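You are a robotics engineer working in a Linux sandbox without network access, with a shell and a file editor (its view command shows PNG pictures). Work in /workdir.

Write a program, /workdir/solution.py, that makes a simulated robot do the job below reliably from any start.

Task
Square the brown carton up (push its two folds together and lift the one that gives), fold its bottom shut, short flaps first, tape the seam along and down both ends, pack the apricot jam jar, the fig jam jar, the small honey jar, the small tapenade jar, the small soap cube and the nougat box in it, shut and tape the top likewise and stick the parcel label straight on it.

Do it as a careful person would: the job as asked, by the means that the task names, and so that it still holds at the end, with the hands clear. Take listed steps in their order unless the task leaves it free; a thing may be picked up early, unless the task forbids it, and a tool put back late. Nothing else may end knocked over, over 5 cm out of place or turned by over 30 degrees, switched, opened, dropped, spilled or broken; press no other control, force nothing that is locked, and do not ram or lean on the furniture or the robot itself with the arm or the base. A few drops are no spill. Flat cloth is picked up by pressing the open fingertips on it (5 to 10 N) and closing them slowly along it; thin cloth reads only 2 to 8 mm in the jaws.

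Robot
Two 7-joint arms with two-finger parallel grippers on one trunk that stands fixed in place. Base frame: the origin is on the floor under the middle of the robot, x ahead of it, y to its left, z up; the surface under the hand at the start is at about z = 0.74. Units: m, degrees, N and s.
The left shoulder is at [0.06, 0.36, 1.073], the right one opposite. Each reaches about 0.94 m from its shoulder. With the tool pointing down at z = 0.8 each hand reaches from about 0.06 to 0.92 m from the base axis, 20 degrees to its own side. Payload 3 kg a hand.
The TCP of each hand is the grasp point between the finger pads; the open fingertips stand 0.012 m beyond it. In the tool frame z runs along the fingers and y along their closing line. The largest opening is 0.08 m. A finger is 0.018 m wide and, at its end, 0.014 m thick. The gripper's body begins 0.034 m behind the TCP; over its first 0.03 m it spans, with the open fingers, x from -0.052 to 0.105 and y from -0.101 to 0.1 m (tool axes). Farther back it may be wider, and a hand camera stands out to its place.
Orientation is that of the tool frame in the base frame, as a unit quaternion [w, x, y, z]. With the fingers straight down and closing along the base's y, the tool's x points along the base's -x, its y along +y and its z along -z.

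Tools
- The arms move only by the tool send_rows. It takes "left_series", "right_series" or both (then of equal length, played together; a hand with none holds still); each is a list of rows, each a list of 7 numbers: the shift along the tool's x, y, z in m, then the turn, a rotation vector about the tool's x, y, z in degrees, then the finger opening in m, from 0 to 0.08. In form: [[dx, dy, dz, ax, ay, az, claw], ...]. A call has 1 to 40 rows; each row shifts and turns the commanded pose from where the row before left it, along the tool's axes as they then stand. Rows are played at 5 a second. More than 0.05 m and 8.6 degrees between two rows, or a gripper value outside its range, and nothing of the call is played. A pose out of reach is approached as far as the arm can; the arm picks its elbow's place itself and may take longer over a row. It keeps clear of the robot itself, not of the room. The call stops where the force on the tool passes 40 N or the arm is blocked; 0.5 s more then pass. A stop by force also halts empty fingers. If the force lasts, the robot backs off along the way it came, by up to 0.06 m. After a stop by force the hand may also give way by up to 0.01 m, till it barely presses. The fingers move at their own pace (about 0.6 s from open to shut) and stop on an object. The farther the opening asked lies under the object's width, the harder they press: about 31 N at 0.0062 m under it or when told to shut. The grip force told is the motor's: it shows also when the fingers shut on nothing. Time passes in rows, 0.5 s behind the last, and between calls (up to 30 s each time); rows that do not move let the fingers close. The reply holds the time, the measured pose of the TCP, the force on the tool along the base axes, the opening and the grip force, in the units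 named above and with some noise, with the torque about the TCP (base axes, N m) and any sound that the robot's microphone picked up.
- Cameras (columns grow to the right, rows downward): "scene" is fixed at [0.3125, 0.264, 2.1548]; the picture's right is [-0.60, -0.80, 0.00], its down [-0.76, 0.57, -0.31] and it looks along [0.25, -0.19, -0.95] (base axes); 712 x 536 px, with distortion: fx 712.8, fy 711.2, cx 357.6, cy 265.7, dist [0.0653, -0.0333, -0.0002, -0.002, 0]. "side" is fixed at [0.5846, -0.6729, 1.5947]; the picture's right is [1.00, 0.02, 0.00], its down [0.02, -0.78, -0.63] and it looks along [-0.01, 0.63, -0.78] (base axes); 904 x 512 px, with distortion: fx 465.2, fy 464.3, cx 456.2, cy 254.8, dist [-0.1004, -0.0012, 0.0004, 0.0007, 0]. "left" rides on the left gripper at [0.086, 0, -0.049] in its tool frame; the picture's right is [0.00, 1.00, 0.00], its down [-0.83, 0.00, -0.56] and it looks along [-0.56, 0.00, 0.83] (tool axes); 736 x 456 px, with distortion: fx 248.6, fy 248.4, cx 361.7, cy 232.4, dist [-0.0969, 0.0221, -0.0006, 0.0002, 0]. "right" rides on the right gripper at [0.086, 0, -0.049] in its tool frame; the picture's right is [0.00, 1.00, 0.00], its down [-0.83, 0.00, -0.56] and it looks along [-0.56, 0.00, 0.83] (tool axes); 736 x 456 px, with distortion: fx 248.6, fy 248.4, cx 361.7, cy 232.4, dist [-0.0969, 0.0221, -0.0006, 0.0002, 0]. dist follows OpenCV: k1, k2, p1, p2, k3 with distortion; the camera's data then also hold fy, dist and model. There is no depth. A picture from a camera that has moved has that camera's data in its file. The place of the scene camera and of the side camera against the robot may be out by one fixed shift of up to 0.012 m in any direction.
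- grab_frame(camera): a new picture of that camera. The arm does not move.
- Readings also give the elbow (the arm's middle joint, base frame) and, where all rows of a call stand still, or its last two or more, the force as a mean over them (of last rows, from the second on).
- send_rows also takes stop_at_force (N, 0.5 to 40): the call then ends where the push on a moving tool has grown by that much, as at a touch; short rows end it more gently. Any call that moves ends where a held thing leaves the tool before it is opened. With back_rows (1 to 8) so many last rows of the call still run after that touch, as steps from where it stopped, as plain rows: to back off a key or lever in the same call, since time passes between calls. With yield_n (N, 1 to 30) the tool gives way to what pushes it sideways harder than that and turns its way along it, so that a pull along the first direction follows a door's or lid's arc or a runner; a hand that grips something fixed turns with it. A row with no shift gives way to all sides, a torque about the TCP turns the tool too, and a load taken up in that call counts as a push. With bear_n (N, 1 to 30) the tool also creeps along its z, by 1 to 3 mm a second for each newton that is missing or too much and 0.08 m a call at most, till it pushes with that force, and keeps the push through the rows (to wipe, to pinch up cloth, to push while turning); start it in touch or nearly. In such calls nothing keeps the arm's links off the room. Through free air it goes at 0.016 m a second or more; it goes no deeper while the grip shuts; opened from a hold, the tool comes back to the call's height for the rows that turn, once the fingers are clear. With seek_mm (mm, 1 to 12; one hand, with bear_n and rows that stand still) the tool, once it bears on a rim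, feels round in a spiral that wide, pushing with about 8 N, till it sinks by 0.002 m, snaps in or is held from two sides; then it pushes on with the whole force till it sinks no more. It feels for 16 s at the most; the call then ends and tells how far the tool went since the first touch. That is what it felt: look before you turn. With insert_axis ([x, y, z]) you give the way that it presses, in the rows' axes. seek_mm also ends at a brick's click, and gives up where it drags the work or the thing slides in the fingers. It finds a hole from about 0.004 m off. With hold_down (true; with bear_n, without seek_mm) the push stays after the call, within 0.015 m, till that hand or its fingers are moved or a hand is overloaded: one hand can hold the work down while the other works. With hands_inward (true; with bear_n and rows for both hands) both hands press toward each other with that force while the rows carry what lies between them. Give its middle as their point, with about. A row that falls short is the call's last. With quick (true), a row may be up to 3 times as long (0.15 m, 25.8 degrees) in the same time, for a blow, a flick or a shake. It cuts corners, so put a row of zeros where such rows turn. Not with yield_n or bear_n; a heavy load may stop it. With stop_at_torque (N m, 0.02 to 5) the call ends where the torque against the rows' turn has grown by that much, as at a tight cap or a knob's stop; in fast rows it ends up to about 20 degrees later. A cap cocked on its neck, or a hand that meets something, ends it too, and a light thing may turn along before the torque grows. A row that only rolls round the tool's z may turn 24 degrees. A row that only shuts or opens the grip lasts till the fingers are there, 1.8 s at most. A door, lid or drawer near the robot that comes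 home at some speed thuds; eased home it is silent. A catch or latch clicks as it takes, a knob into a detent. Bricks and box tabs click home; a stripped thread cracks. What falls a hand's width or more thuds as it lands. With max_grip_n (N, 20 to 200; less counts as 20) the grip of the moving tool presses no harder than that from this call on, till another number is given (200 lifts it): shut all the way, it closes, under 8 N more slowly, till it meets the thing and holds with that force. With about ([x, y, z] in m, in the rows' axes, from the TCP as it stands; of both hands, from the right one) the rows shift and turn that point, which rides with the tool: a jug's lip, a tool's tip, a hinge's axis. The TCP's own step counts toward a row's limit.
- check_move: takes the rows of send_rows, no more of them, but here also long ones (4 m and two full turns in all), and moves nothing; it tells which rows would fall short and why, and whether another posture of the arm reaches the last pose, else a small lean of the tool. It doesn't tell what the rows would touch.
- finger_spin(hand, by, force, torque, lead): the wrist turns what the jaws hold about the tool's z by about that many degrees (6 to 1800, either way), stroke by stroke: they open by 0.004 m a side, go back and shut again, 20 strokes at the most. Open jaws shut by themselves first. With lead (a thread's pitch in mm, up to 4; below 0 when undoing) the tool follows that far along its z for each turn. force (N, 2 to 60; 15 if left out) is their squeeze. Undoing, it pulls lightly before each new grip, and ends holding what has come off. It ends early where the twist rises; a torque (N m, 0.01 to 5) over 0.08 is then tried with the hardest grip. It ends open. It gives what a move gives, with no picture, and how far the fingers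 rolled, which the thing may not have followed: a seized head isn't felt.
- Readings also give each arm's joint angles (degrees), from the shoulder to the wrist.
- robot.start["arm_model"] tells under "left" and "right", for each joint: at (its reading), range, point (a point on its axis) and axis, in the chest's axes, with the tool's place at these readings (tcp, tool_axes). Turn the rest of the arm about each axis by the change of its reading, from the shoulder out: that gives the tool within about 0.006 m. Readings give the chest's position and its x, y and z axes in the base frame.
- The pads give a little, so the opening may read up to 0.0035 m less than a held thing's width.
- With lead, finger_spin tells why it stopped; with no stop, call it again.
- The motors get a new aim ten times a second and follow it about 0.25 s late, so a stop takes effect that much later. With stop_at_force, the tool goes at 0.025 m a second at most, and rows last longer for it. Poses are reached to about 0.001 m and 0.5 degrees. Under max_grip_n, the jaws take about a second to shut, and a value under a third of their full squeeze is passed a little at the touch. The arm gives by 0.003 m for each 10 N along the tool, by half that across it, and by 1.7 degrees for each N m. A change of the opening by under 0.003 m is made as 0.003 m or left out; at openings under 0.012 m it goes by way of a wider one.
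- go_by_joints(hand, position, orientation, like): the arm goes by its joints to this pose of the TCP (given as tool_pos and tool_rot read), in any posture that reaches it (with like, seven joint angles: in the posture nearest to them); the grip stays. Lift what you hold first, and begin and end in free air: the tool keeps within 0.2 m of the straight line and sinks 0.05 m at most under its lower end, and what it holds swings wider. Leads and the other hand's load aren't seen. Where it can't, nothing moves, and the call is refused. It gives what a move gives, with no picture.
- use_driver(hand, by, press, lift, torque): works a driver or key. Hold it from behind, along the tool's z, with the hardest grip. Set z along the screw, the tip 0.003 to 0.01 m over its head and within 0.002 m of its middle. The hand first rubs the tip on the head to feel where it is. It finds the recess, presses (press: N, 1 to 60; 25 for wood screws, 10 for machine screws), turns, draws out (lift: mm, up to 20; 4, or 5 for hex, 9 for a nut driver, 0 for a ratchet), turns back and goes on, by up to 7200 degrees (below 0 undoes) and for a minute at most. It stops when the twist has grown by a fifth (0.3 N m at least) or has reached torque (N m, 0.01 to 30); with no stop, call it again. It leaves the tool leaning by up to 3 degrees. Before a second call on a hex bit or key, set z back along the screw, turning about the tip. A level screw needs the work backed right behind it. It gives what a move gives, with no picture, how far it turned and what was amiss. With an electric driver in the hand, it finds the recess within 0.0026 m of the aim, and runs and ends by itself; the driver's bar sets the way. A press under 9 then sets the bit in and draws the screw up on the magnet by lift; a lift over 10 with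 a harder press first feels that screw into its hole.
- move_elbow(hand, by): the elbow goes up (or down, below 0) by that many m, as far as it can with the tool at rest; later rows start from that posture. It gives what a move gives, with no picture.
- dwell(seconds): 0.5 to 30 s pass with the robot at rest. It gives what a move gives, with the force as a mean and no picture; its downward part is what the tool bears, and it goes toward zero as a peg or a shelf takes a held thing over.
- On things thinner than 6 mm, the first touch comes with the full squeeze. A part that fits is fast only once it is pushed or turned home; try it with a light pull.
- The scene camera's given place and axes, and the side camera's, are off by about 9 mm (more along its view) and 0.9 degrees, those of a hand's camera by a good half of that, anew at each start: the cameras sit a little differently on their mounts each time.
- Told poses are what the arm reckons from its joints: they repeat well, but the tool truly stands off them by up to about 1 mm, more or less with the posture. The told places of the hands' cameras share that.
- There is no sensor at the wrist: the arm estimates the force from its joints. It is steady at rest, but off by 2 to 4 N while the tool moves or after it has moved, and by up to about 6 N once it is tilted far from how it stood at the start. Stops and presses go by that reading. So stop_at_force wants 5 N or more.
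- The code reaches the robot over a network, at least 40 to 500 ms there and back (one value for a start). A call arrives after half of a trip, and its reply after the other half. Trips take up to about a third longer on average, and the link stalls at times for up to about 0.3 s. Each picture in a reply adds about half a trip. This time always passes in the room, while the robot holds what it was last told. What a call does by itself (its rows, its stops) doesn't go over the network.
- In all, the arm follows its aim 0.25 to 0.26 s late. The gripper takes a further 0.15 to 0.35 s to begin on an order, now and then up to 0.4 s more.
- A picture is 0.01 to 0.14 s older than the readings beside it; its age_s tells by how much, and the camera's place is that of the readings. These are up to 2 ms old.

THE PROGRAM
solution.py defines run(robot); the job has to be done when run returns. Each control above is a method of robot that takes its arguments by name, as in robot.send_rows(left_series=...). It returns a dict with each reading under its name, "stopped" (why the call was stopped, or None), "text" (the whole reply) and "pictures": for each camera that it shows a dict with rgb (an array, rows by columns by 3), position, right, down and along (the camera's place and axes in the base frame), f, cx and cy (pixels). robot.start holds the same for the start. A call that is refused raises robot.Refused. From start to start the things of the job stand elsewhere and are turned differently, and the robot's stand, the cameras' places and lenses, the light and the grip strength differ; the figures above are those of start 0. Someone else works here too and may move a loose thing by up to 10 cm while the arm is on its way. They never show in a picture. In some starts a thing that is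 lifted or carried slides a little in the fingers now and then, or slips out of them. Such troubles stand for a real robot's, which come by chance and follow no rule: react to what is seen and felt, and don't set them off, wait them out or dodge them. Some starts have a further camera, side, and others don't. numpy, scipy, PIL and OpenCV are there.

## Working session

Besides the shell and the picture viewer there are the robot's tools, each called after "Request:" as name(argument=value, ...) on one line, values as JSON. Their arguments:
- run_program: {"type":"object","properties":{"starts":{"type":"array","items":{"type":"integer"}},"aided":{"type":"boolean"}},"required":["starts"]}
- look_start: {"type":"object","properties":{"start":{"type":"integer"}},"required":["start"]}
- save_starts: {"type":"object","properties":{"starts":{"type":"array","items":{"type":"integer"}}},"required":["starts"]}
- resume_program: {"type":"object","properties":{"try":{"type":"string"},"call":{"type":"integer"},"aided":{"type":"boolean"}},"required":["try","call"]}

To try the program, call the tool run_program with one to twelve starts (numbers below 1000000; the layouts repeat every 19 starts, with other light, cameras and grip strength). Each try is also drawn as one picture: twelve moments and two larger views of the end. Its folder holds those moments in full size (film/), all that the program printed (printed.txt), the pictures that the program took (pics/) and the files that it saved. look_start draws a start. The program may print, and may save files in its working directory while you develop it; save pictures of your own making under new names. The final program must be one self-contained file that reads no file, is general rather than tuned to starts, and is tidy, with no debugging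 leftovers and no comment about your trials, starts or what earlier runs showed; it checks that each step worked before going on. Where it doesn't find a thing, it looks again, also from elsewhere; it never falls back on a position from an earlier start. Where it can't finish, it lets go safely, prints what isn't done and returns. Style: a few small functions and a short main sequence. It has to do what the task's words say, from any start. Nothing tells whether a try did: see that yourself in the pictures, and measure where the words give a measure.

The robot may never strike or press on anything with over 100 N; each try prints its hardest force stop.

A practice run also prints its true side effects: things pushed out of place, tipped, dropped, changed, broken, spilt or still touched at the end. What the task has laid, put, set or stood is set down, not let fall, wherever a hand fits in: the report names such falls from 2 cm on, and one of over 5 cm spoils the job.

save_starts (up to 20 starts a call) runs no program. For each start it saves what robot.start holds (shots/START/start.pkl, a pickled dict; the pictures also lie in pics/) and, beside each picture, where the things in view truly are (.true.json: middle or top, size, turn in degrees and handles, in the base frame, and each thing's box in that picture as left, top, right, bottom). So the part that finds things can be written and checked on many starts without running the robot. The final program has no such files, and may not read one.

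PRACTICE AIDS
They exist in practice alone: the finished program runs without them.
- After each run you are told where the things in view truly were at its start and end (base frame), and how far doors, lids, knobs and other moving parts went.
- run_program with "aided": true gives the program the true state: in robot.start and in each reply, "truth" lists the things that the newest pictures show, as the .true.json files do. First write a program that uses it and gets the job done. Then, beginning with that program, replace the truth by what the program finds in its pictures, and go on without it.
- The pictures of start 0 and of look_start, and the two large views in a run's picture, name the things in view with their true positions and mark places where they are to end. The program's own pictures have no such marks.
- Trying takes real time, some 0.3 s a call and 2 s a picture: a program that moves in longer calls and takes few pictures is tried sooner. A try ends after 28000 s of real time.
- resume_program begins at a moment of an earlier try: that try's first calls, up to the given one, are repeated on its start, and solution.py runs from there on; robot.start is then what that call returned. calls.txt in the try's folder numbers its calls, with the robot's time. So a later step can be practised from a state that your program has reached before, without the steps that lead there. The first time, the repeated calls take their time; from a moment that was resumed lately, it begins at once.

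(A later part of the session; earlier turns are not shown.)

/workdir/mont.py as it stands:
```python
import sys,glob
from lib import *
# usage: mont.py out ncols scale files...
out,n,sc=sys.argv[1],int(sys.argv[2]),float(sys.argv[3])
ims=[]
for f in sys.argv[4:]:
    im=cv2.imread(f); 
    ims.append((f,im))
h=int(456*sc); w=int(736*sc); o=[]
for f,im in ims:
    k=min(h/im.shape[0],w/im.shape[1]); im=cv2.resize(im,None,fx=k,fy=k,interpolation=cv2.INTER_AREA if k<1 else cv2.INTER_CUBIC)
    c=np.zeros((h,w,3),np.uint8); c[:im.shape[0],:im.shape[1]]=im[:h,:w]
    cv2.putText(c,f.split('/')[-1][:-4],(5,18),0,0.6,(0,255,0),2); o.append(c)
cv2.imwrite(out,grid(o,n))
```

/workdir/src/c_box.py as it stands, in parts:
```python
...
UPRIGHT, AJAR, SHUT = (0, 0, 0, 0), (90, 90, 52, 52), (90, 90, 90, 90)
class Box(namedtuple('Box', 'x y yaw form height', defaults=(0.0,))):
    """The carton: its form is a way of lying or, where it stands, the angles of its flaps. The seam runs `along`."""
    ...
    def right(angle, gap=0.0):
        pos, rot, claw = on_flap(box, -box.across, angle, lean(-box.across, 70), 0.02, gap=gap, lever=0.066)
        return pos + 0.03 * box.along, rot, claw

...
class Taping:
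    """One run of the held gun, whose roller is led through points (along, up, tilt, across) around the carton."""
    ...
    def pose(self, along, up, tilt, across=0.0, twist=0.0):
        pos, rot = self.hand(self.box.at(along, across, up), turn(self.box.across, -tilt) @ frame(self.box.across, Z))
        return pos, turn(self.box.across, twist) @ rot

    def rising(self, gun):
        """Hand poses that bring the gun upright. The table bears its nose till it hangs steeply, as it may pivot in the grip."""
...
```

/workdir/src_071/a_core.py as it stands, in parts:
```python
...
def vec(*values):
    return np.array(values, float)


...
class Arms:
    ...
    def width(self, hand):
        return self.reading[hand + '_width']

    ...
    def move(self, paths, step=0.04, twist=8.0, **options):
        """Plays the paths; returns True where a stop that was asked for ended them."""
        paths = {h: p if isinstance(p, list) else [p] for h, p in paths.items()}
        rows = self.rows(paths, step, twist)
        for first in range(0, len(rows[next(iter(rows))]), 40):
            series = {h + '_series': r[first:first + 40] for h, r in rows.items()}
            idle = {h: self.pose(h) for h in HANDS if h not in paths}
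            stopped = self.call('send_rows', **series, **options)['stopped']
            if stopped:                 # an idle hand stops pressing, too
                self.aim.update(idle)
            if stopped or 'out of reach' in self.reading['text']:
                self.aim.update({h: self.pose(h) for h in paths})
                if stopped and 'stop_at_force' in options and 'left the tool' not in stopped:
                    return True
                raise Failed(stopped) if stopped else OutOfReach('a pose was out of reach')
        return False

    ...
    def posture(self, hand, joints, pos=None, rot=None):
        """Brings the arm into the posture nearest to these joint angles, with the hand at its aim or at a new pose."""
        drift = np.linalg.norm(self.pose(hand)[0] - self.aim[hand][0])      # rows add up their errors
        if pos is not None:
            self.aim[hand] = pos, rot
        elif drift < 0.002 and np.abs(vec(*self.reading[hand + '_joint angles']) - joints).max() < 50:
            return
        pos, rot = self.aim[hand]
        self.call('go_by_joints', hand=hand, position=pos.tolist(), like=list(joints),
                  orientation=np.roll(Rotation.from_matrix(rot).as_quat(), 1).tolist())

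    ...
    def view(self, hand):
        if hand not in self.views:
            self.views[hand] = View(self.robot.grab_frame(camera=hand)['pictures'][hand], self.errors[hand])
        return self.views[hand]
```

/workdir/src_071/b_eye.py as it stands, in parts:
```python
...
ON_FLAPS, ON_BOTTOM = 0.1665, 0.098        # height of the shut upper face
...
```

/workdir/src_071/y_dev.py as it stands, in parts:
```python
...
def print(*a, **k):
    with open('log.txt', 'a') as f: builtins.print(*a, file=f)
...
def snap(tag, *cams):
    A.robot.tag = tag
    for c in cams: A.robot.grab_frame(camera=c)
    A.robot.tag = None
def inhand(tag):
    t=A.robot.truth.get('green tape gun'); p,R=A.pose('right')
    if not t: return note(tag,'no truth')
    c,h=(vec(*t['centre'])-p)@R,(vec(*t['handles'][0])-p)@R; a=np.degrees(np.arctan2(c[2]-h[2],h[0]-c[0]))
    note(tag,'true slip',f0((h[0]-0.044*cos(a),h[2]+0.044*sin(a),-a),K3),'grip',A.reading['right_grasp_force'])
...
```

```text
truly, at the start (base frame, m): brown carton middle [0.647, 0.027, 0.741], turned -119.0 degrees; apricot jam jar middle [0.744, 0.284, 0.774], turned 93.0 degrees; brown carton inside top [0.61, 0.047, 0.813], turned -119.0 degrees; fig jam jar middle [0.74, 0.366, 0.774], turned 93.0 degrees; small honey jar middle [0.659, 0.279, 0.774], turned 93.0 degrees; small tapenade jar middle [0.655, 0.361, 0.774], turned 93.0 degrees; small soap cube middle [0.829, 0.289, 0.767], turned 93.0 degrees; nougat box middle [0.825, 0.371, 0.765], turned 93.0 degrees; parcel label middle [0.67, -0.513, 0.815], turned -89.0 degrees; brown carton back top flap middle [0.653, -0.135, 0.75], turned to 0.0 degrees (shut 90.0, open 0.0); brown carton back wall middle [0.58, -0.096, 0.75], turned to 178.0 degrees (shut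 90.0, open 0.0); brown carton front top flap middle [0.72, -0.012, 0.741], turned to 0.0 degrees (shut 90.0, open 0.0); brown carton back bottom flap middle [0.507, -0.056, 0.75], turned to 0.0 degrees (shut 90.0, open 0.0); brown carton right bottom flap middle [0.496, -0.084, 0.744], turned to -0.0 degrees (shut 90.0, open 0.0); brown carton left top flap middle [0.731, 0.016, 0.747], turned to 0.0 degrees (shut 90.0, open 0.0); green tape gun middle [0.674, -0.336, 0.769], turned -4.0 degrees
truly, at the end (base frame, m): brown carton middle [0.569, 0.05, 0.789], turned 0.0 degrees; apricot jam jar middle [0.638, -0.052, 0.775], turned 94.0 degrees; brown carton inside top [0.569, -0.021, 0.747], turned 0.0 degrees; fig jam jar middle [0.638, 0.015, 0.775], turned 100.0 degrees; small honey jar middle [0.502, -0.051, 0.775], turned 94.0 degrees; small tapenade jar middle [0.502, 0.014, 0.775], turned 99.0 degrees; small soap cube middle [0.57, -0.054, 0.765], turned 90.0 degrees; nougat box middle [0.571, 0.015, 0.763], turned 90.0 degrees; parcel label middle [0.563, 0.003, 0.838], turned -90.0 degrees; brown carton back top flap middle [0.57, -0.058, 0.836], turned to 90.1 degrees (shut 90.0, open 0.0); brown carton left top flap middle [0.504, -0.021, 0.833], turned to 89.9 degrees (shut 90.0, open 0.0); brown carton back wall middle [0.57, -0.093, 0.789], turned to 90.5 degrees (shut 90.0, open 0.0); brown carton front top flap middle [0.569, 0.015, 0.836], turned to 90.2 degrees (shut 90.0, open 0.0); brown carton left wall middle [0.468, -0.021, 0.789], turned to 89.5 degrees (shut 90.0, open 0.0); brown carton right top flap middle [0.636, -0.022, 0.833], turned to 89.9 degrees (shut 90.0, open 0.0); green tape gun middle [0.677, -0.332, 0.769], turned -2.0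 degrees
truly, parts that move: brown carton back top flap turns from 90 (shut) to 0 (open) degrees: 0 at the start, -123.2 to 90.3 on the way, 90.1 at the end; brown carton back wall turns from 90 (shut) to 0 (open) degrees: 178 at the start, 45.9 to 178 on the way, 90.5 at the end; brown carton front top flap turns from 90 (shut) to 0 (open) degrees: 0 at the start, -145.6 to 90.3 on the way, 90.2 at the end; brown carton back bottom flap turns from 90 (shut) to 0 (open) degrees: 0 at the start, -57.2 to 90.3 on the way, 90 at the end; brown carton right bottom flap turns from 90 (shut) to 0 (open) degrees: -0 at the start, -0 to 102.7 on the way, 89.7 at the end; brown carton left top flap turns from 90 (shut) to 0 (open) degrees: 0 at the start, -98.8 to 113.7 on the way, 89.9 at the end; brown carton left bottom flap turns from 90 (shut) to 0 (open) degrees: 0 at the start, 0 to 102.8 on the way, 89.7 at the end; brown carton front bottom flap turns from 90 (shut) to 0 (open) degrees: 0 at the start, -56.8 to 90.3 on the way, 90 at the end

start 148: the program ran to its end; ended at 1069 s after 437 calls; force stops 0; side effects: none; picture: runs/073_start148/film.png
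truly, at the start (base frame, m): brown carton middle [0.653, 0.185, 0.741], turned -103.0 degrees; apricot jam jar middle [0.59, 0.487, 0.774], turned -86.0 degrees; brown carton inside top [0.612, 0.194, 0.813], turned -103.0 degrees; fig jam jar middle [0.596, 0.406, 0.774], turned -86.0 degrees; small honey jar middle [0.675, 0.493, 0.774], turned -86.0 degrees; small tapenade jar middle [0.681, 0.411, 0.774], turned -86.0 degrees; small soap cube middle [0.506, 0.482, 0.767], turned -86.0 degrees; nougat box middle [0.511, 0.4, 0.765], turned -86.0 degrees; parcel label middle [0.6, -0.363, 0.815], turned -86.0 degrees; brown carton back bottom flap middle [0.541, 0.067, 0.75], turned to 0.0 degrees (shut 90.0, open 0.0); brown carton right bottom flap middle [0.537, 0.037, 0.744], turned to -0.0 degrees (shut 90.0, open 0.0); goods tray middle [0.593, 0.446, 0.748], turned -86.0 degrees; brown carton back wall middle [0.621, 0.048, 0.75], turned to 178.0 degrees (shut 90.0, open 0.0); brown carton front bottom flap middle [0.572, 0.203, 0.741], turned to 0.0 degrees (shut 90.0, open 0.0); brown carton left bottom flap middle [0.583, 0.232, 0.747], turned to 0.0 degrees (shut 90.0, open 0.0); green tape gun middle [0.605, -0.169, 0.769], turned 11.0 degrees
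truly, at the end (base frame, m): brown carton middle [0.572, 0.116, 0.789], turned 0.0 degrees; apricot jam jar middle [0.639, 0.015, 0.775], turned -85.0 degrees; brown carton inside top [0.572, 0.045, 0.747], turned 0.0 degrees; fig jam jar middle [0.636, 0.082, 0.775], turned -82.0 degrees; small honey jar middle [0.502, 0.016, 0.775], turned -87.0 degrees; small tapenade jar middle [0.502, 0.081, 0.775], turned -85.0 degrees; small soap cube middle [0.572, 0.012, 0.765], turned -90.0 degrees; nougat box middle [0.572, 0.081, 0.763], turned -91.0 degrees; parcel label middle [0.563, 0.071, 0.838], turned -90.0 degrees; brown carton front top flap middle [0.572, 0.081, 0.836], turned to 90.2 degrees (shut 90.0, open 0.0); brown carton left top flap middle [0.505, 0.044, 0.833], turned to 89.9 degrees (shut 90.0, open 0.0); label feeder middle [0.626, -0.361, 0.777], turned -86.0 degrees; brown carton left wall middle [0.469, 0.045, 0.789], turned to 90.5 degrees (shut 90.0, open 0.0); green tape gun middle [0.601, -0.162, 0.769], turned 9.0 degrees; brown carton back top flap middle [0.57, 0.009, 0.836], turned to 90.1 degrees (shut 90.0, open 0.0); brown carton right top flap middle [0.637, 0.045, 0.833], turned to 89.9 degrees (shut 90.0, open 0.0)
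truly, parts that move: brown carton back bottom flap turns from 90 (shut) to 0 (open) degrees: 0 at the start, -57.4 to 90.1 on the way, 90 at the end; brown carton right bottom flap turns from 90 (shut) to 0 (open) degrees: -0 at the start, -0 to 102.6 on the way, 89.7 at the end; brown carton back wall turns from 90 (shut) to 0 (open) degrees: 178 at the start, 46.3 to 178 on the way, 89.5 at the end; brown carton front bottom flap turns from 90 (shut) to 0 (open) degrees: 0 at the start, -56.4 to 90.2 on the way, 90 at the end; brown carton left bottom flap turns from 90 (shut) to 0 (open) degrees: 0 at the start, 0 to 102.7 on the way, 89.7 at the end; brown carton left wall turns from 90 (shut) to 0 (open) degrees: 2 at the start, 2 to 99.3 on the way, 90.5 at the end; brown carton left top flap turns from 90 (shut) to 0 (open) degrees: 0 at the start, -99.3 to 110.7 on the way, 89.9 at the end; brown carton front top flap turns from 90 (shut) to 0 (open) degrees: 0 at the start, -145.5 to 90.3 on the way, 90.2 at the end
Trouble: stopped in row 6 (right hand): the held thing left the tool; the commanded pose is now the measured one

start 167: the program ran to its end; ended at 913 s after 417 calls; force stops 0; side effects: none; picture: runs/073_start167/film.png
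truly, at the start (base frame, m): brown carton middle [0.653, 0.185, 0.741], turned -103.0 degrees; apricot jam jar middle [0.59, 0.487, 0.774], turned -86.0 degrees; brown carton inside top [0.612, 0.194, 0.813], turned -103.0 degrees; fig jam jar middle [0.596, 0.406, 0.774], turned -86.0 degrees; small honey jar middle [0.675, 0.493, 0.774], turned -86.0 degrees; small tapenade jar middle [0.681, 0.411, 0.774], turned -86.0 degrees; small soap cube middle [0.506, 0.482, 0.767], turned -86.0 degrees; nougat box middle [0.511, 0.4, 0.765], turned -86.0 degrees; parcel label middle [0.6, -0.363, 0.815], turned -86.0 degrees; brown carton back bottom flap middle [0.541, 0.067, 0.75], turned to 0.0 degrees (shut 90.0, open 0.0); brown carton right bottom flap middle [0.537, 0.037, 0.744], turned to -0.0 degrees (shut 90.0, open 0.0); goods tray middle [0.593, 0.446, 0.748], turned -86.0 degrees; brown carton back wall middle [0.621, 0.048, 0.75], turned to 178.0 degrees (shut 90.0, open 0.0); brown carton front bottom flap middle [0.572, 0.203, 0.741], turned to 0.0 degrees (shut 90.0, open 0.0); brown carton left bottom flap middle [0.583, 0.232, 0.747], turned to 0.0 degrees (shut 90.0, open 0.0); green tape gun middle [0.605, -0.169, 0.769], turned 11.0 degrees
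truly, at the end (base frame, m): brown carton middle [0.569, 0.113, 0.789], turned -1.0 degrees; apricot jam jar middle [0.636, 0.01, 0.775], turned -86.0 degrees; brown carton inside top [0.568, 0.042, 0.747], turned -1.0 degrees; fig jam jar middle [0.637, 0.076, 0.775], turned -85.0 degrees; small honey jar middle [0.506, 0.01, 0.775], turned -84.0 degrees; small tapenade jar middle [0.502, 0.076, 0.775], turned -85.0 degrees; small soap cube middle [0.568, 0.008, 0.765], turned -90.0 degrees; nougat box middle [0.569, 0.077, 0.763], turned -91.0 degrees; parcel label middle [0.563, 0.07, 0.838], turned -90.0 degrees; brown carton front top flap middle [0.568, 0.078, 0.836], turned to 90.2 degrees (shut 90.0, open 0.0); brown carton left top flap middle [0.503, 0.043, 0.833], turned to 89.9 degrees (shut 90.0, open 0.0); label feeder middle [0.626, -0.361, 0.777], turned -86.0 degrees; brown carton left wall middle [0.467, 0.043, 0.789], turned to 89.1 degrees (shut 90.0, open 0.0); green tape gun middle [0.597, -0.171, 0.769], turned 12.0 degrees; brown carton back top flap middle [0.569, 0.006, 0.836], turned to 90.1 degrees (shut 90.0, open 0.0); brown carton right top flap middle [0.635, 0.04, 0.833], turned to 89.9 degrees (shut 90.0, open 0.0)
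truly, parts that move: brown carton back bottom flap turns from 90 (shut) to 0 (open) degrees: 0 at the start, -55.6 to 90.3 on the way, 90 at the end; brown carton right bottom flap turns from 90 (shut) to 0 (open) degrees: -0 at the start, -0 to 102.4 on the way, 89.7 at the end; brown carton back wall turns from 90 (shut) to 0 (open) degrees: 178 at the start, 46.5 to 178 on the way, 90.9 at the end; brown carton front bottom flap turns from 90 (shut) to 0 (open) degrees: 0 at the start, -56.6 to 90.3 on the way, 90 at the end; brown carton left bottom flap turns from 90 (shut) to 0 (open) degrees: 0 at the start, 0 to 102.7 on the way, 89.7 at the end; brown carton left wall turns from 90 (shut) to 0 (open) degrees: 2 at the start, 2 to 133.5 on the way, 89.1 at the end; brown carton left top flap turns from 90 (shut) to 0 (open) degrees: 0 at the start, -98.5 to 113.3 on the way, 89.9 at the end; brown carton front top flap turns from 90 (shut) to 0 (open) degrees: 0 at the start, -146 to 90.3 on the way, 90.2 at the end

start 186: the program ran to its end; ended at 966 s after 411 calls; force stops 0; side effects: none; picture: runs/073_start186/film.png
truly, at the start (base frame, m): brown carton middle [0.653, 0.184, 0.741], turned -103.0 degrees; apricot jam jar middle [0.591, 0.487, 0.774], turned -86.0 degrees; brown carton inside top [0.612, 0.194, 0.813], turned -103.0 degrees; fig jam jar middle [0.596, 0.405, 0.774], turned -86.0 degrees; small honey jar middle [0.675, 0.492, 0.774], turned -86.0 degrees; small tapenade jar middle [0.681, 0.411, 0.774], turned -86.0 degrees; small soap cube middle [0.506, 0.482, 0.767], turned -86.0 degrees; nougat box middle [0.511, 0.4, 0.765], turned -86.0 degrees; parcel label middle [0.6, -0.363, 0.815],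 turned -86.0 degrees; goods tray middle [0.593, 0.446, 0.748], turned -86.0 degrees; brown carton back bottom flap middle [0.541, 0.067, 0.75], turned to 0.0 degrees (shut 90.0, open 0.0); brown carton right bottom flap middle [0.537, 0.037, 0.744], turned to -0.0 degrees (shut 90.0, open 0.0); brown carton back wall middle [0.621, 0.048, 0.75], turned to 178.0 degrees (shut 90.0, open 0.0); brown carton left bottom flap middle [0.583, 0.232, 0.747], turned to 0.0 degrees (shut 90.0, open 0.0); green tape gun middle [0.605, -0.169, 0.769], turned 11.0 degrees; brown carton front bottom flap middle [0.573, 0.203, 0.741], turned to 0.0 degrees (shut 90.0, open 0.0)
truly, at the end (base frame, m): brown carton middle [0.575, 0.114, 0.789], turned -1.0 degrees; apricot jam jar middle [0.644, 0.012, 0.775], turned -87.0 degrees; brown carton inside top [0.573, 0.042, 0.747], turned -1.0 degrees; fig jam jar middle [0.644, 0.078, 0.775], turned -81.0 degrees; small honey jar middle [0.506, 0.014, 0.775], turned -87.0 degrees; small tapenade jar middle [0.508, 0.08, 0.775], turned -86.0 degrees; small soap cube middle [0.575, 0.012, 0.765], turned -91.0 degrees; nougat box middle [0.576, 0.08, 0.763], turned -91.0 degrees; parcel label middle [0.567, 0.069, 0.838], turned -91.0 degrees; brown carton front top flap middle [0.574, 0.078, 0.836], turned to 90.2 degrees (shut 90.0, open 0.0); brown carton left top flap middle [0.508, 0.044, 0.833], turned to 89.9 degrees (shut 90.0, open 0.0); label feeder middle [0.625, -0.361, 0.777], turned -86.0 degrees; brown carton left wall middle [0.472, 0.044, 0.789], turned to 89.4 degrees (shut 90.0, open 0.0); green tape gun middle [0.607, -0.167, 0.769], turned 12.0 degrees; brown carton back top flap middle [0.574, 0.006, 0.836],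 turned to 90.1 degrees (shut 90.0, open 0.0); brown carton right top flap middle [0.64, 0.041, 0.833], turned to 89.9 degrees (shut 90.0, open 0.0)
truly, parts that move: brown carton back bottom flap turns from 90 (shut) to 0 (open) degrees: 0 at the start, -56.9 to 90.3 on the way, 90 at the end; brown carton right bottom flap turns from 90 (shut) to 0 (open) degrees: -0 at the start, -0 to 102.3 on the way, 89.7 at the end; brown carton back wall turns from 90 (shut) to 0 (open) degrees: 178 at the start, 46.4 to 178 on the way, 90.6 at the end; brown carton left bottom flap turns from 90 (shut) to 0 (open) degrees: 0 at the start, 0 to 102.6 on the way, 89.7 at the end; brown carton front bottom flap turns from 90 (shut) to 0 (open) degrees: 0 at the start, -57.1 to 90.3 on the way, 90 at the end; brown carton left wall turns from 90 (shut) to 0 (open) degrees: 2 at the start, 2 to 99 on the way, 89.4 at the end; brown carton left top flap turns from 90 (shut) to 0 (open) degrees: 0 at the start, -99.1 to 114.1 on the way, 89.9 at the end; brown carton front top flap turns from 90 (shut) to 0 (open) degrees: 0 at the start, -146 to 90.3 on the way, 90.2 at the end

start 203: the program ran to its end; ended at 952 s after 411 calls; force stops 0; side effects: none; picture: runs/073_start203/film.png
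truly, at the start (base frame, m): brown carton middle [0.579, 0.154, 0.741], turned -90.0 degrees; apricot jam jar middle [0.694, 0.478, 0.774], turned -47.0 degrees; brown carton inside top [0.537, 0.154, 0.813], turned -90.0 degrees; fig jam jar middle [0.75, 0.419, 0.774], turned -47.0 degrees; small honey jar middle [0.756, 0.537, 0.774], turned -47.0 degrees; small tapenade jar middle [0.812, 0.477, 0.774], turned -47.0 degrees; small soap cube middle [0.632, 0.42, 0.767], turned -47.0 degrees; nougat box middle [0.688, 0.36, 0.765], turned -47.0 degrees; parcel label middle [0.64, -0.364, 0.815], turned -76.0 degrees; brown carton back bottom flap middle [0.497, 0.013, 0.75], turned to 0.0 degrees (shut 90.0, open 0.0); brown carton back wall middle [0.58, 0.014, 0.75], turned to 178.0 degrees (shut 90.0, open 0.0); brown carton left bottom flap middle [0.499, 0.183, 0.747], turned to 0.0 degrees (shut 90.0, open 0.0); brown carton front bottom flap middle [0.496, 0.153, 0.741], turned to 0.0 degrees (shut 90.0, open 0.0); brown carton left wall middle [0.579, 0.184, 0.747], turned to 2.0 degrees (shut 90.0, open 0.0); green tape gun middle [0.619, -0.202, 0.769], turned -2.0 degrees; brown carton back top flap middle [0.663, 0.015, 0.75], turned to 0.0 degrees (shut 90.0, open 0.0)
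truly, at the end (base frame, m): brown carton middle [0.571, 0.087, 0.789], turned 0.0 degrees; apricot jam jar middle [0.638, -0.014, 0.775], turned -45.0 degrees; brown carton inside top [0.57, 0.015, 0.747], turned 0.0 degrees; fig jam jar middle [0.639, 0.05, 0.775], turned -45.0 degrees; small honey jar middle [0.507, -0.015, 0.775], turned -47.0 degrees; small tapenade jar middle [0.502, 0.052, 0.775], turned -46.0 degrees; small soap cube middle [0.57, -0.018, 0.765], turned -88.0 degrees; nougat box middle [0.57, 0.052, 0.763], turned -90.0 degrees; parcel label middle [0.561, 0.042, 0.838], turned -90.0 degrees; brown carton front top flap middle [0.57, 0.051, 0.836], turned to 90.2 degrees (shut 90.0, open 0.0); brown carton left top flap middle [0.505, 0.016, 0.833], turned to 89.9 degrees (shut 90.0, open 0.0); green tape gun middle [0.616, -0.198, 0.769], turned 0.0 degrees; brown carton back top flap middle [0.571, -0.021, 0.836], turned to 90.1 degrees (shut 90.0, open 0.0); label feeder middle [0.665, -0.358, 0.777], turned -76.0 degrees; brown carton back wall middle [0.571, -0.056, 0.789], turned to 90.5 degrees (shut 90.0, open 0.0); brown carton left wall middle [0.469, 0.016, 0.789], turned to 89.5 degrees (shut 90.0, open 0.0)
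truly, parts that move: brown carton back bottom flap turns from 90 (shut) to 0 (open) degrees: 0 at the start, -58 to 90.3 on the way, 90 at the end; brown carton back wall turns from 90 (shut) to 0 (open) degrees: 178 at the start, 45.4 to 178 on the way, 90.5 at the end; brown carton left bottom flap turns from 90 (shut) to 0 (open) degrees: 0 at the start, 0 to 102.9 on the way, 89.7 at the end; brown carton front bottom flap turns from 90 (shut) to 0 (open) degrees: 0 at the start, -57.1 to 90.3 on the way, 90 at the end; brown carton left wall turns from 90 (shut) to 0 (open) degrees: 2 at the start, 2 to 134.6 on the way, 89.5 at the end; brown carton back top flap turns from 90 (shut) to 0 (open) degrees: 0 at the start, -123.7 to 90.3 on the way, 90.1 at the end; brown carton left top flap turns from 90 (shut) to 0 (open) degrees: 0 at the start, -99.4 to 115 on the way, 89.9 at the end; brown carton front top flap turns from 90 (shut) to 0 (open) degrees: 0 at the start, -145.7 to 90.3 on the way, 90.2 at the end

start 219: the program ran to its end; ended at 1605 s after 399 calls; force stops 1, the hardest at 43 N; side effects: none; picture: runs/073_start219/film.png
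truly, at the start (base frame, m): brown carton middle [0.607, 0.088, 0.741], turned -99.0 degrees; apricot jam jar middle [0.74, 0.41, 0.774], turned -137.0 degrees; brown carton inside top [0.566, 0.094, 0.813], turned -99.0 degrees; fig jam jar middle [0.68, 0.355, 0.774], turned -137.0 degrees; small honey jar middle [0.798, 0.348, 0.774], turned -137.0 degrees; small tapenade jar middle [0.737, 0.292, 0.774], turned -137.0 degrees; small soap cube middle [0.683, 0.473, 0.767], turned -137.0 degrees; nougat box middle [0.622, 0.417, 0.765], turned -137.0 degrees; parcel label middle [0.636, -0.415, 0.815], turned -82.0 degrees; brown carton back top flap middle [0.667, -0.064, 0.75], turned to 0.0 degrees (shut 90.0, open 0.0); brown carton right top flap middle [0.659, -0.093, 0.744], turned to -0.0 degrees (shut 90.0, open 0.0); brown carton back wall middle [0.585, -0.051, 0.75], turned to 178.0 degrees (shut 90.0, open 0.0); goods tray middle [0.71, 0.383, 0.748], turned -137.0 degrees; brown carton front top flap middle [0.689, 0.074, 0.741], turned to 0.0 degrees (shut 90.0, open 0.0); brown carton left top flap middle [0.69, 0.105, 0.747], turned to 0.0 degrees (shut 90.0, open 0.0); green tape gun middle [0.609, -0.227, 0.769], turned -9.0 degrees
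truly, at the end (base frame, m): brown carton middle [0.602, 0.06, 0.858], turned 178.0 degrees; apricot jam jar middle [0.74, 0.41, 0.774], turned -137.0 degrees; brown carton inside top [0.599, -0.012, 0.9], turned 178.0 degrees; fig jam jar middle [0.68, 0.355, 0.774], turned -137.0 degrees; small honey jar middle [0.798, 0.348, 0.774], turned -137.0 degrees; small tapenade jar middle [0.737, 0.292, 0.774], turned -137.0 degrees; small soap cube middle [0.683, 0.473, 0.767], turned -137.0 degrees; nougat box middle [0.622, 0.417, 0.765], turned -137.0 degrees; parcel label middle [0.635, -0.42, 0.815], turned -79.0 degrees; brown carton back bottom flap middle [0.597, -0.048, 0.905], turned to 90.2 degrees (shut 90.0, open 0.0); brown carton right bottom flap middle [0.533, -0.01, 0.902], turned to 89.9 degrees (shut 90.0, open 0.0); brown carton front bottom flap middle [0.6, 0.024, 0.905], turned to 90.2 degrees (shut 90.0, open 0.0); brown carton back wall middle [0.596, -0.083, 0.858], turned to 90.6 degrees (shut 90.0, open 0.0); green tape gun middle [0.583, -0.28, 0.789], turned -116.0 degrees; brown carton right wall middle [0.497, -0.009, 0.858], turned to 89.4 degrees (shut 90.0, open 0.0)
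truly, parts that move: brown carton back top flap turns from 90 (shut) to 0 (open) degrees: 0 at the start, 0 to 0.5 on the way, 0.5 at the end; brown carton right top flap turns from 90 (shut) to 0 (open) degrees: -0 at the start, -0 to 0.1 on the way, 0.1 at the end; brown carton back wall turns from 90 (shut) to 0 (open) degrees: 178 at the start, 45.9 to 178 on the way, 90.6 at the end; brown carton front top flap turns from 90 (shut) to 0 (open) degrees: 0 at the start, 0 to 0.5 on the way, 0.5 at the end; brown carton left top flap turns from 90 (shut) to 0 (open) degrees: 0 at the start, 0 to 0 on the way, 0 at the end; brown carton left bottom flap turns from 90 (shut) to 0 (open) degrees: 0 at the start, 0 to 102.8 on the way, 89.9 at the end; brown carton front bottom flap turns from 90 (shut) to 0 (open) degrees: 0 at the start, -57.1 to 90.3 on the way, 90.2 at the end; brown carton left wall turns from 90 (shut) to 0 (open) degrees: 2 at the start, 2 to 103.6 on the way, 89.4 at the end
Trouble: stopped in row 9 (right hand): the force on the tool passed its limit at 43 N (the readings are from after the stop); the commanded pose is now the measured one
Trouble: the fingers did not find the handle of the tape gun
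Stopped, as the tape gun does not get back to its place. Not done: shut and tape the bottom; turn the carton over; pack the goods; fold the top; shut and tape the top; stick the label on; take the hands clear
```

```bash
cd /workdir && python - <<'EOF'
import glob,json
for s in (219,):
    fs=sorted(glob.glob(f'runs/073_start{s}/pics/*right.png'),key=lambda f:int(f.split('/')[-1].split('_')[0]))
    print(' '.join('%s(%.2f,%.2f,%.2f)'%(f.split('/')[-1].split('_')[0],*json.load(open(f[:-3]+'json'))['position']) for f in fs[8:]))
EOF
sed -n 135,235p runs/073_start219/calls.txt | sed 's/send_rows/r/;s/grab_frame/G/;s/go_by_joints/J/;s/ s / /' | tr '\n' ';'
```

```text
029(0.54,-0.28,1.03) 033(0.49,-0.20,1.09) 042(0.44,-0.15,1.09) 066(0.45,-0.18,1.11) 082(0.47,-0.22,1.19) 089(0.47,-0.21,1.19) 100(0.47,-0.22,1.19) 109(0.48,-0.21,1.19) 122(0.48,-0.21,1.12) 124(0.49,-0.23,1.03) 131(0.48,-0.23,0.82) 135(0.81,-0.07,1.12) 182(0.49,-0.23,1.03) 185(0.51,-0.38,1.02) 187(0.53,-0.28,1.03) 190(0.47,-0.28,1.02) 192(0.53,-0.51,1.02) 195(0.46,-0.32,1.02) 197(0.65,-0.35,1.02) 200(0.40,-0.36,1.02) 202(0.50,-0.32,1.02) 205(0.53,-0.11,1.03) 207(0.48,0.03,1.04) 215(0.46,-0.31,1.03) 217(0.65,-0.25,1.03) 220(0.54,-0.28,1.03) 222(0.66,-0.15,1.03) 224(0.54,-0.50,1.03) 227(0.46,-0.40,1.03) 229(0.66,-0.35,1.03) 231(0.40,-0.35,1.03) 234(0.48,-0.34,1.03) 236(0.54,-0.10,1.03) 238(0.57,0.06,1.03) 247(0.45,-0.40,1.03) 249(0.47,-0.32,1.03) 252(0.54,-0.28,1.03) 254(0.65,-0.15,1.03) 256(0.54,-0.50,1.03) 259(0.46,-0.40,1.03) 261(0.65,-0.35,1.03) 263(0.41,-0.35,1.03) 265(0.48,-0.34,1.03) 268(0.53,-0.10,1.03) 270(0.54,0.06,1.03) 278(0.46,-0.40,1.03) 280(0.48,-0.33,1.03) 282(0.53,-0.28,1.03) 284(0.65,-0.14,1.03) 287(0.54,-0.50,1.03) 289(0.46,-0.39,1.03) 291(0.65,-0.35,1.03) 293(0.41,-0.35,1.03) 295(0.48,-0.33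,1.03) 298(0.54,-0.10,1.03) 300(0.53,0.06,1.03) 308(0.45,-0.40,1.03) 311(0.48,-0.33,1.03) 313(0.53,-0.28,1.03) 315(0.47,-0.28,1.03) 317(0.53,-0.50,1.03) 319(0.45,-0.40,1.03) 321(0.65,-0.35,1.03) 324(0.41,-0.35,1.03) 326(0.48,-0.34,1.03) 328(0.53,-0.10,1.03) 330(0.55,0.06,1.03) 338(0.46,-0.40,1.03) 340(0.48,-0.33,1.03) 342(0.53,-0.28,1.03) 344(0.47,-0.28,1.03) 346(0.53,-0.50,1.03) 348(0.45,-0.39,1.03) 351(0.65,-0.35,1.03) 353(0.40,-0.35,1.03) 355(0.48,-0.33,1.03) 357(0.53,-0.10,1.03) 359(0.55,0.06,1.03) 368(0.45,-0.40,1.03) 370(0.48,-0.33,1.03) 372(0.53,-0.28,1.03) 374(0.47,-0.28,1.03) 376(0.53,-0.50,1.03) 378(0.46,-0.40,1.03) 381(0.65,-0.35,1.03) 383(0.40,-0.35,1.03) 385(0.48,-0.34,1.03) 387(0.53,-0.10,1.03) 389(0.54,0.06,1.03) 397(0.46,-0.40,1.03) 399(0.47,-0.33,1.03) 401(0.54,-0.28,1.03) 403(0.47,-0.28,1.03) 405(0.53,-0.50,1.03) 407(0.46,-0.40,1.03) 409(0.66,-0.35,1.03) 412(0.41,-0.35,1.03) 414(0.48,-0.34,1.03) 416(0.53,-0.10,1.03) 418(0.52,0.06,1.03) 426(0.65,-0.26,1.03) 428(0.53,-0.28,1.03) 431(0.48,-0.29,1.03) 433(0.53,-0.50,1.03) 435(0.47,-0.31,1.03) 437(0.65,-0.35,1.03) 439(0.40,-0.35,1.03) 441(0.48,-0.29,1.03) 443(0.53,-0.10,1.03) 445(0.57,0.06,1.03)
135 314.6 r;136 315.4 r;137 318.0 r;138 322.4 r;139 324.7 r;140 328.3 r;141 333.9 r;142 336.2 r;143 339.0 r;144 341.1 r;145 343.2 r;146 344.3 r;147 346.5 r;148 348.4 r;149 351.6 r;150 353.4 r;151 353.5 G;152 365.7 r;153 365.8 G;154 377.1 r;155 377.2 G;156 388.7 r;157 388.8 G;158 401.5 r;159 401.6 G;160 413.9 r;161 414.0 G;162 426.5 r;163 426.6 G;164 440.2 r;165 440.3 G;166 452.9 r;167 452.9 G;168 466.0 r;169 466.1 G;170 477.9 r;171 478.0 G;172 492.3 r;173 495.0 r;174 496.1 r;175 498.2 r;176 501.6 r;177 503.0 r;178 503.1 G;179 515.8 r;180 515.9 G;181 527.8 r;182 527.8 G;183 541.1 r;184 541.1 G;185 555.4 r;186 555.5 G;187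 568.1 r;188 568.1 G;189 581.1 r;190 581.2 G;191 593.4 r;192 593.5 G;193 605.5 r;194 605.5 G;195 618.9 r;196 619.0 G;197 631.0 r;198 631.1 G;199 646.0 r;200 650.6 r;201 655.3 r;202 657.5 r;203 661.4 r;204 662.7 J;205 664.3 r;206 664.4 G;207 675.8 r;208 675.9 G;209 687.6 r;210 687.7 G;211 699.6 r;212 699.7 G;213 713.8 r;214 713.8 G;215 725.9 r;216 726.0 G;217 738.8 r;218 738.9 G;219 751.8 r;220 751.9 G;221 763.3 r;222 763.4 G;223 776.1 r;224 776.1 G;225 788.5 r;226 788.5 G;227 802.0 r;228 806.6 r;229 811.4 r;230 812.7 r;231 815.9 r;232 817.5 r;233 817.5 G;234 829.4 r;235 829.5 G;
```

View /workdir/runs/073_start219/film.png

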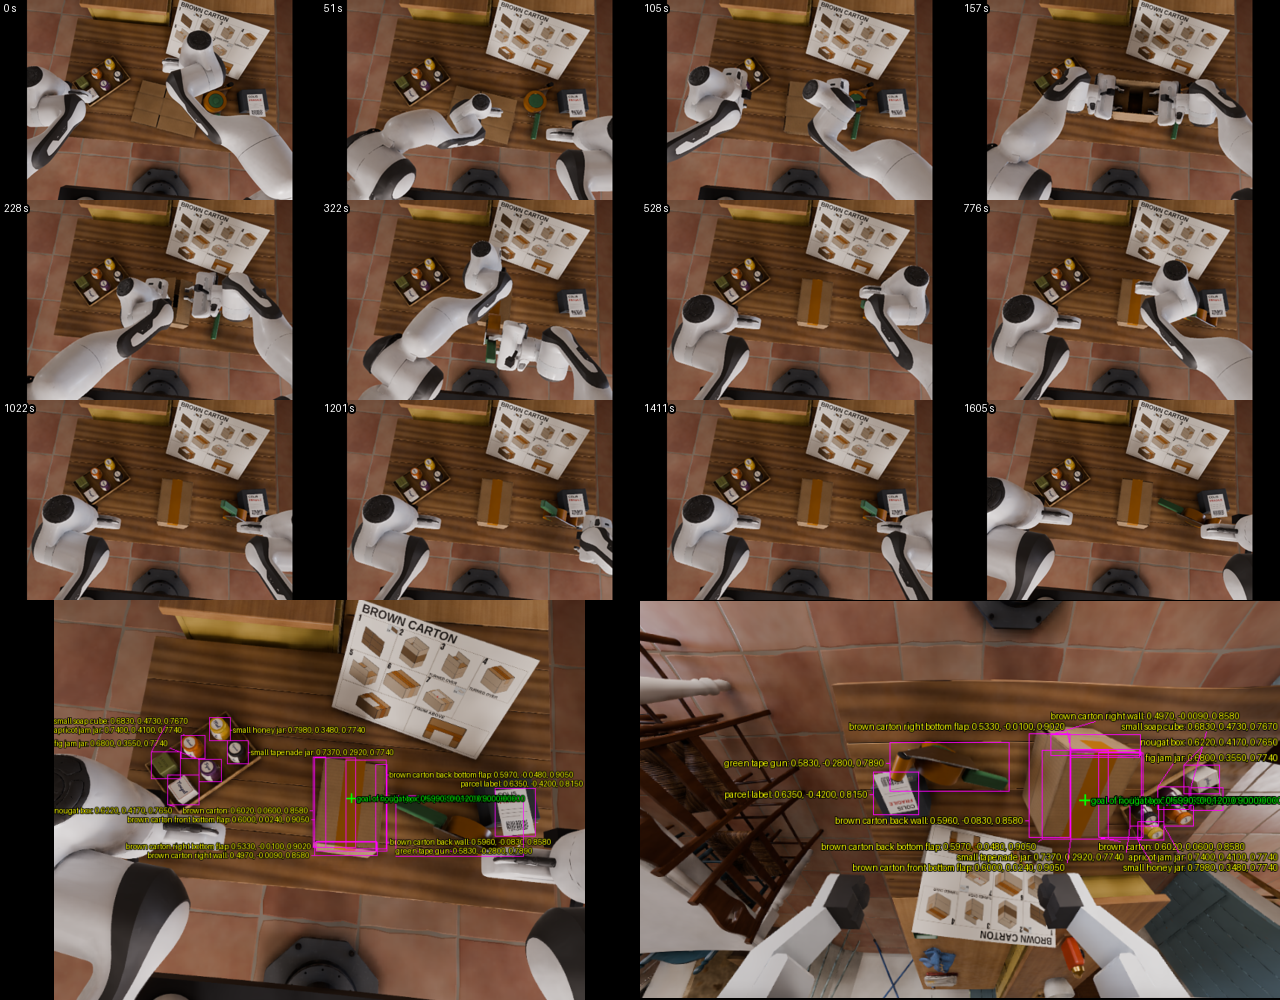

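```bash
cd /workdir && python mont.py m.png 3 0.7 runs/073_start219/pics/{131,135,182,187,215,247,249,426,431}_right.png; sed -n 100,150p runs/073_start219/calls.txt | sed 's/send_rows/r/;s/grab_frame/G/;s/go_by_joints/J/;s/ s / /' | tr '\n' ';'
```

```text
100 239.5 G;101 243.9 r;102 251.7 r;103 255.1 r;104 257.0 r;105 257.1 G;106 258.3 r;107 266.3 r;108 269.4 r;109 269.5 G;110 270.6 r;111 271.8 r;112 272.8 r;113 273.6 r;114 274.4 r;115 275.1 r;116 275.9 r;117 277.7 r;118 278.5 r;119 281.0 r;120 282.2 r;121 283.0 r;122 283.8 r;123 284.5 r;124 287.1 r;125 289.7 r;126 298.3 r;127 299.4 r;128 306.0 r;129 307.0 r;130 310.2 r;131 311.3 r;132 312.3 r;133 313.1 r;134 313.9 r;135 314.6 r;136 315.4 r;137 318.0 r;138 322.4 r;139 324.7 r;140 328.3 r;141 333.9 r;142 336.2 r;143 339.0 r;144 341.1 r;145 343.2 r;146 344.3 r;147 346.5 r;148 348.4 r;149 351.6 r;150 353.4 r;
```

View /workdir/m.png

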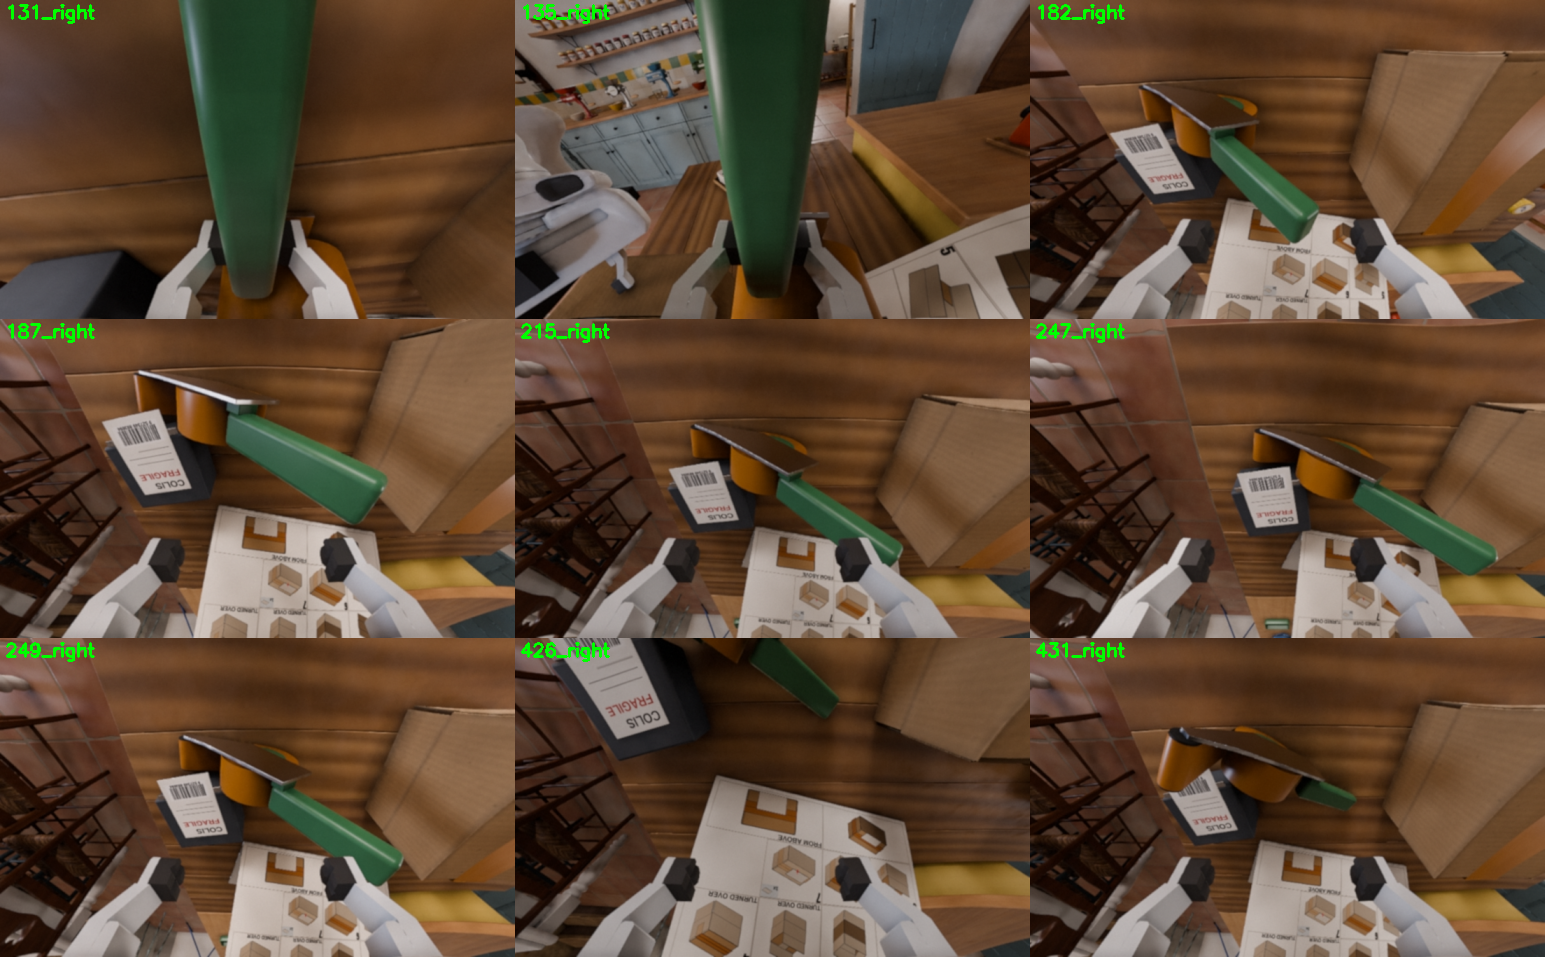

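```bash
cd /workdir && cat > e.py <<'EOF'
STATE=None
CALL0=141
def experiment(job, steps):
    arms=job.arms
    def tests():
        arms.claw['right']=0.0
        snap('held','right','scene','left'); inhand('after cut')
        t=A.robot.all['green tape gun']; print(t); print(arms.pose('right'), arms.reading['right_joint angles'], arms.reading['right_grasp_force'], arms.width('right'))
        box=Box(0.599,-0.012,0,SHUT,ON_FLAPS); tp=Taping(arms,box); gun=vec(0.609,-0.227,-9)
        print('seen',tp.taken)
        for p in tp.rising(gun)[12:0:-1]:
            arms.move({'right':p},0.02,5); snap('back','right','scene'); inhand('back'); print(arms.reading['right_joint angles'])
    return [('tests',tests)]
EOF
./B >/dev/null
```

```text
(no output)
```

Request:
resume_program(try="073_start219", call=141, aided=true)

```text
start 219: the program ran to its end; ended at 354 s after 31 calls; force stops 1, the hardest at 44 N; side effects: none; picture: runs/074_start219/film.png
truly, at the start (base frame, m): brown carton middle [0.607, 0.088, 0.741], turned -99.0 degrees; apricot jam jar middle [0.74, 0.41, 0.774], turned -137.0 degrees; brown carton inside top [0.566, 0.094, 0.813], turned -99.0 degrees; fig jam jar middle [0.68, 0.355, 0.774], turned -137.0 degrees; small honey jar middle [0.798, 0.348, 0.774], turned -137.0 degrees; small tapenade jar middle [0.737, 0.292, 0.774], turned -137.0 degrees; small soap cube middle [0.683, 0.473, 0.767], turned -137.0 degrees; nougat box middle [0.622, 0.417, 0.765], turned -137.0 degrees; parcel label middle [0.636, -0.415, 0.815], turned -82.0 degrees; brown carton back top flap middle [0.667, -0.064, 0.75], turned to 0.0 degrees (shut 90.0, open 0.0); brown carton right top flap middle [0.659, -0.093, 0.744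], turned to -0.0 degrees (shut 90.0, open 0.0); brown carton back wall middle [0.585, -0.051, 0.75], turned to 178.0 degrees (shut 90.0, open 0.0); goods tray middle [0.71, 0.383, 0.748], turned -137.0 degrees; brown carton front top flap middle [0.689, 0.074, 0.741], turned to 0.0 degrees (shut 90.0, open 0.0); brown carton left top flap middle [0.69, 0.105, 0.747], turned to 0.0 degrees (shut 90.0, open 0.0); green tape gun middle [0.609, -0.227, 0.769], turned -9.0 degrees
truly, at the end (base frame, m): brown carton middle [0.602, 0.06, 0.858], turned 178.0 degrees; apricot jam jar middle [0.74, 0.41, 0.774], turned -137.0 degrees; brown carton inside top [0.599, -0.012, 0.9], turned 178.0 degrees; fig jam jar middle [0.68, 0.355, 0.774], turned -137.0 degrees; small honey jar middle [0.798, 0.348, 0.774], turned -137.0 degrees; small tapenade jar middle [0.737, 0.292, 0.774], turned -137.0 degrees; small soap cube middle [0.683, 0.473, 0.767], turned -137.0 degrees; nougat box middle [0.622, 0.417, 0.765], turned -137.0 degrees; parcel label middle [0.636, -0.415, 0.815], turned -82.0 degrees; brown carton back bottom flap middle [0.597, -0.048, 0.905], turned to 90.2 degrees (shut 90.0, open 0.0); brown carton back wall middle [0.596, -0.083, 0.858], turned to 90.6 degrees (shut 90.0, open 0.0); green tape gun middle [0.598, -0.285, 0.827], turned -107.0 degrees; brown carton left bottom flap middle [0.665, -0.014, 0.902], turned to 89.9 degrees (shut 90.0, open 0.0); brown carton right bottom flap middle [0.533, -0.01, 0.902], turned to 89.9 degrees (shut 90.0, open 0.0); brown carton left wall middle [0.7, -0.015, 0.858], turned to 89.4 degrees (shut 90.0, open 0.0); brown carton front bottom flap middle [0.6, 0.024, 0.905], turned to 90.2 degrees (shut 90.0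, open 0.0)
truly, parts that move: brown carton back top flap turns from 90 (shut) to 0 (open) degrees: 0 at the start, -1.5 to 1.2 on the way, 0.5 at the end; brown carton right top flap turns from 90 (shut) to 0 (open) degrees: -0 at the start, -0 to 0.1 on the way, 0.1 at the end; brown carton back wall turns from 90 (shut) to 0 (open) degrees: 178 at the start, 45.9 to 178 on the way, 90.6 at the end; brown carton front top flap turns from 90 (shut) to 0 (open) degrees: 0 at the start, 0 to 3.8 on the way, 1.8 at the end; brown carton left top flap turns from 90 (shut) to 0 (open) degrees: 0 at the start, 0 to 0 on the way, 0 at the end; brown carton left bottom flap turns from 90 (shut) to 0 (open) degrees: 0 at the start, 0 to 102.8 on the way, 89.9 at the end; brown carton front bottom flap turns from 90 (shut) to 0 (open) degrees: 0 at the start, -57.1 to 90.3 on the way, 90.2 at the end; brown carton left wall turns from 90 (shut) to 0 (open) degrees: 2 at the start, 2 to 134.1 on the way, 89.4 at the end
```

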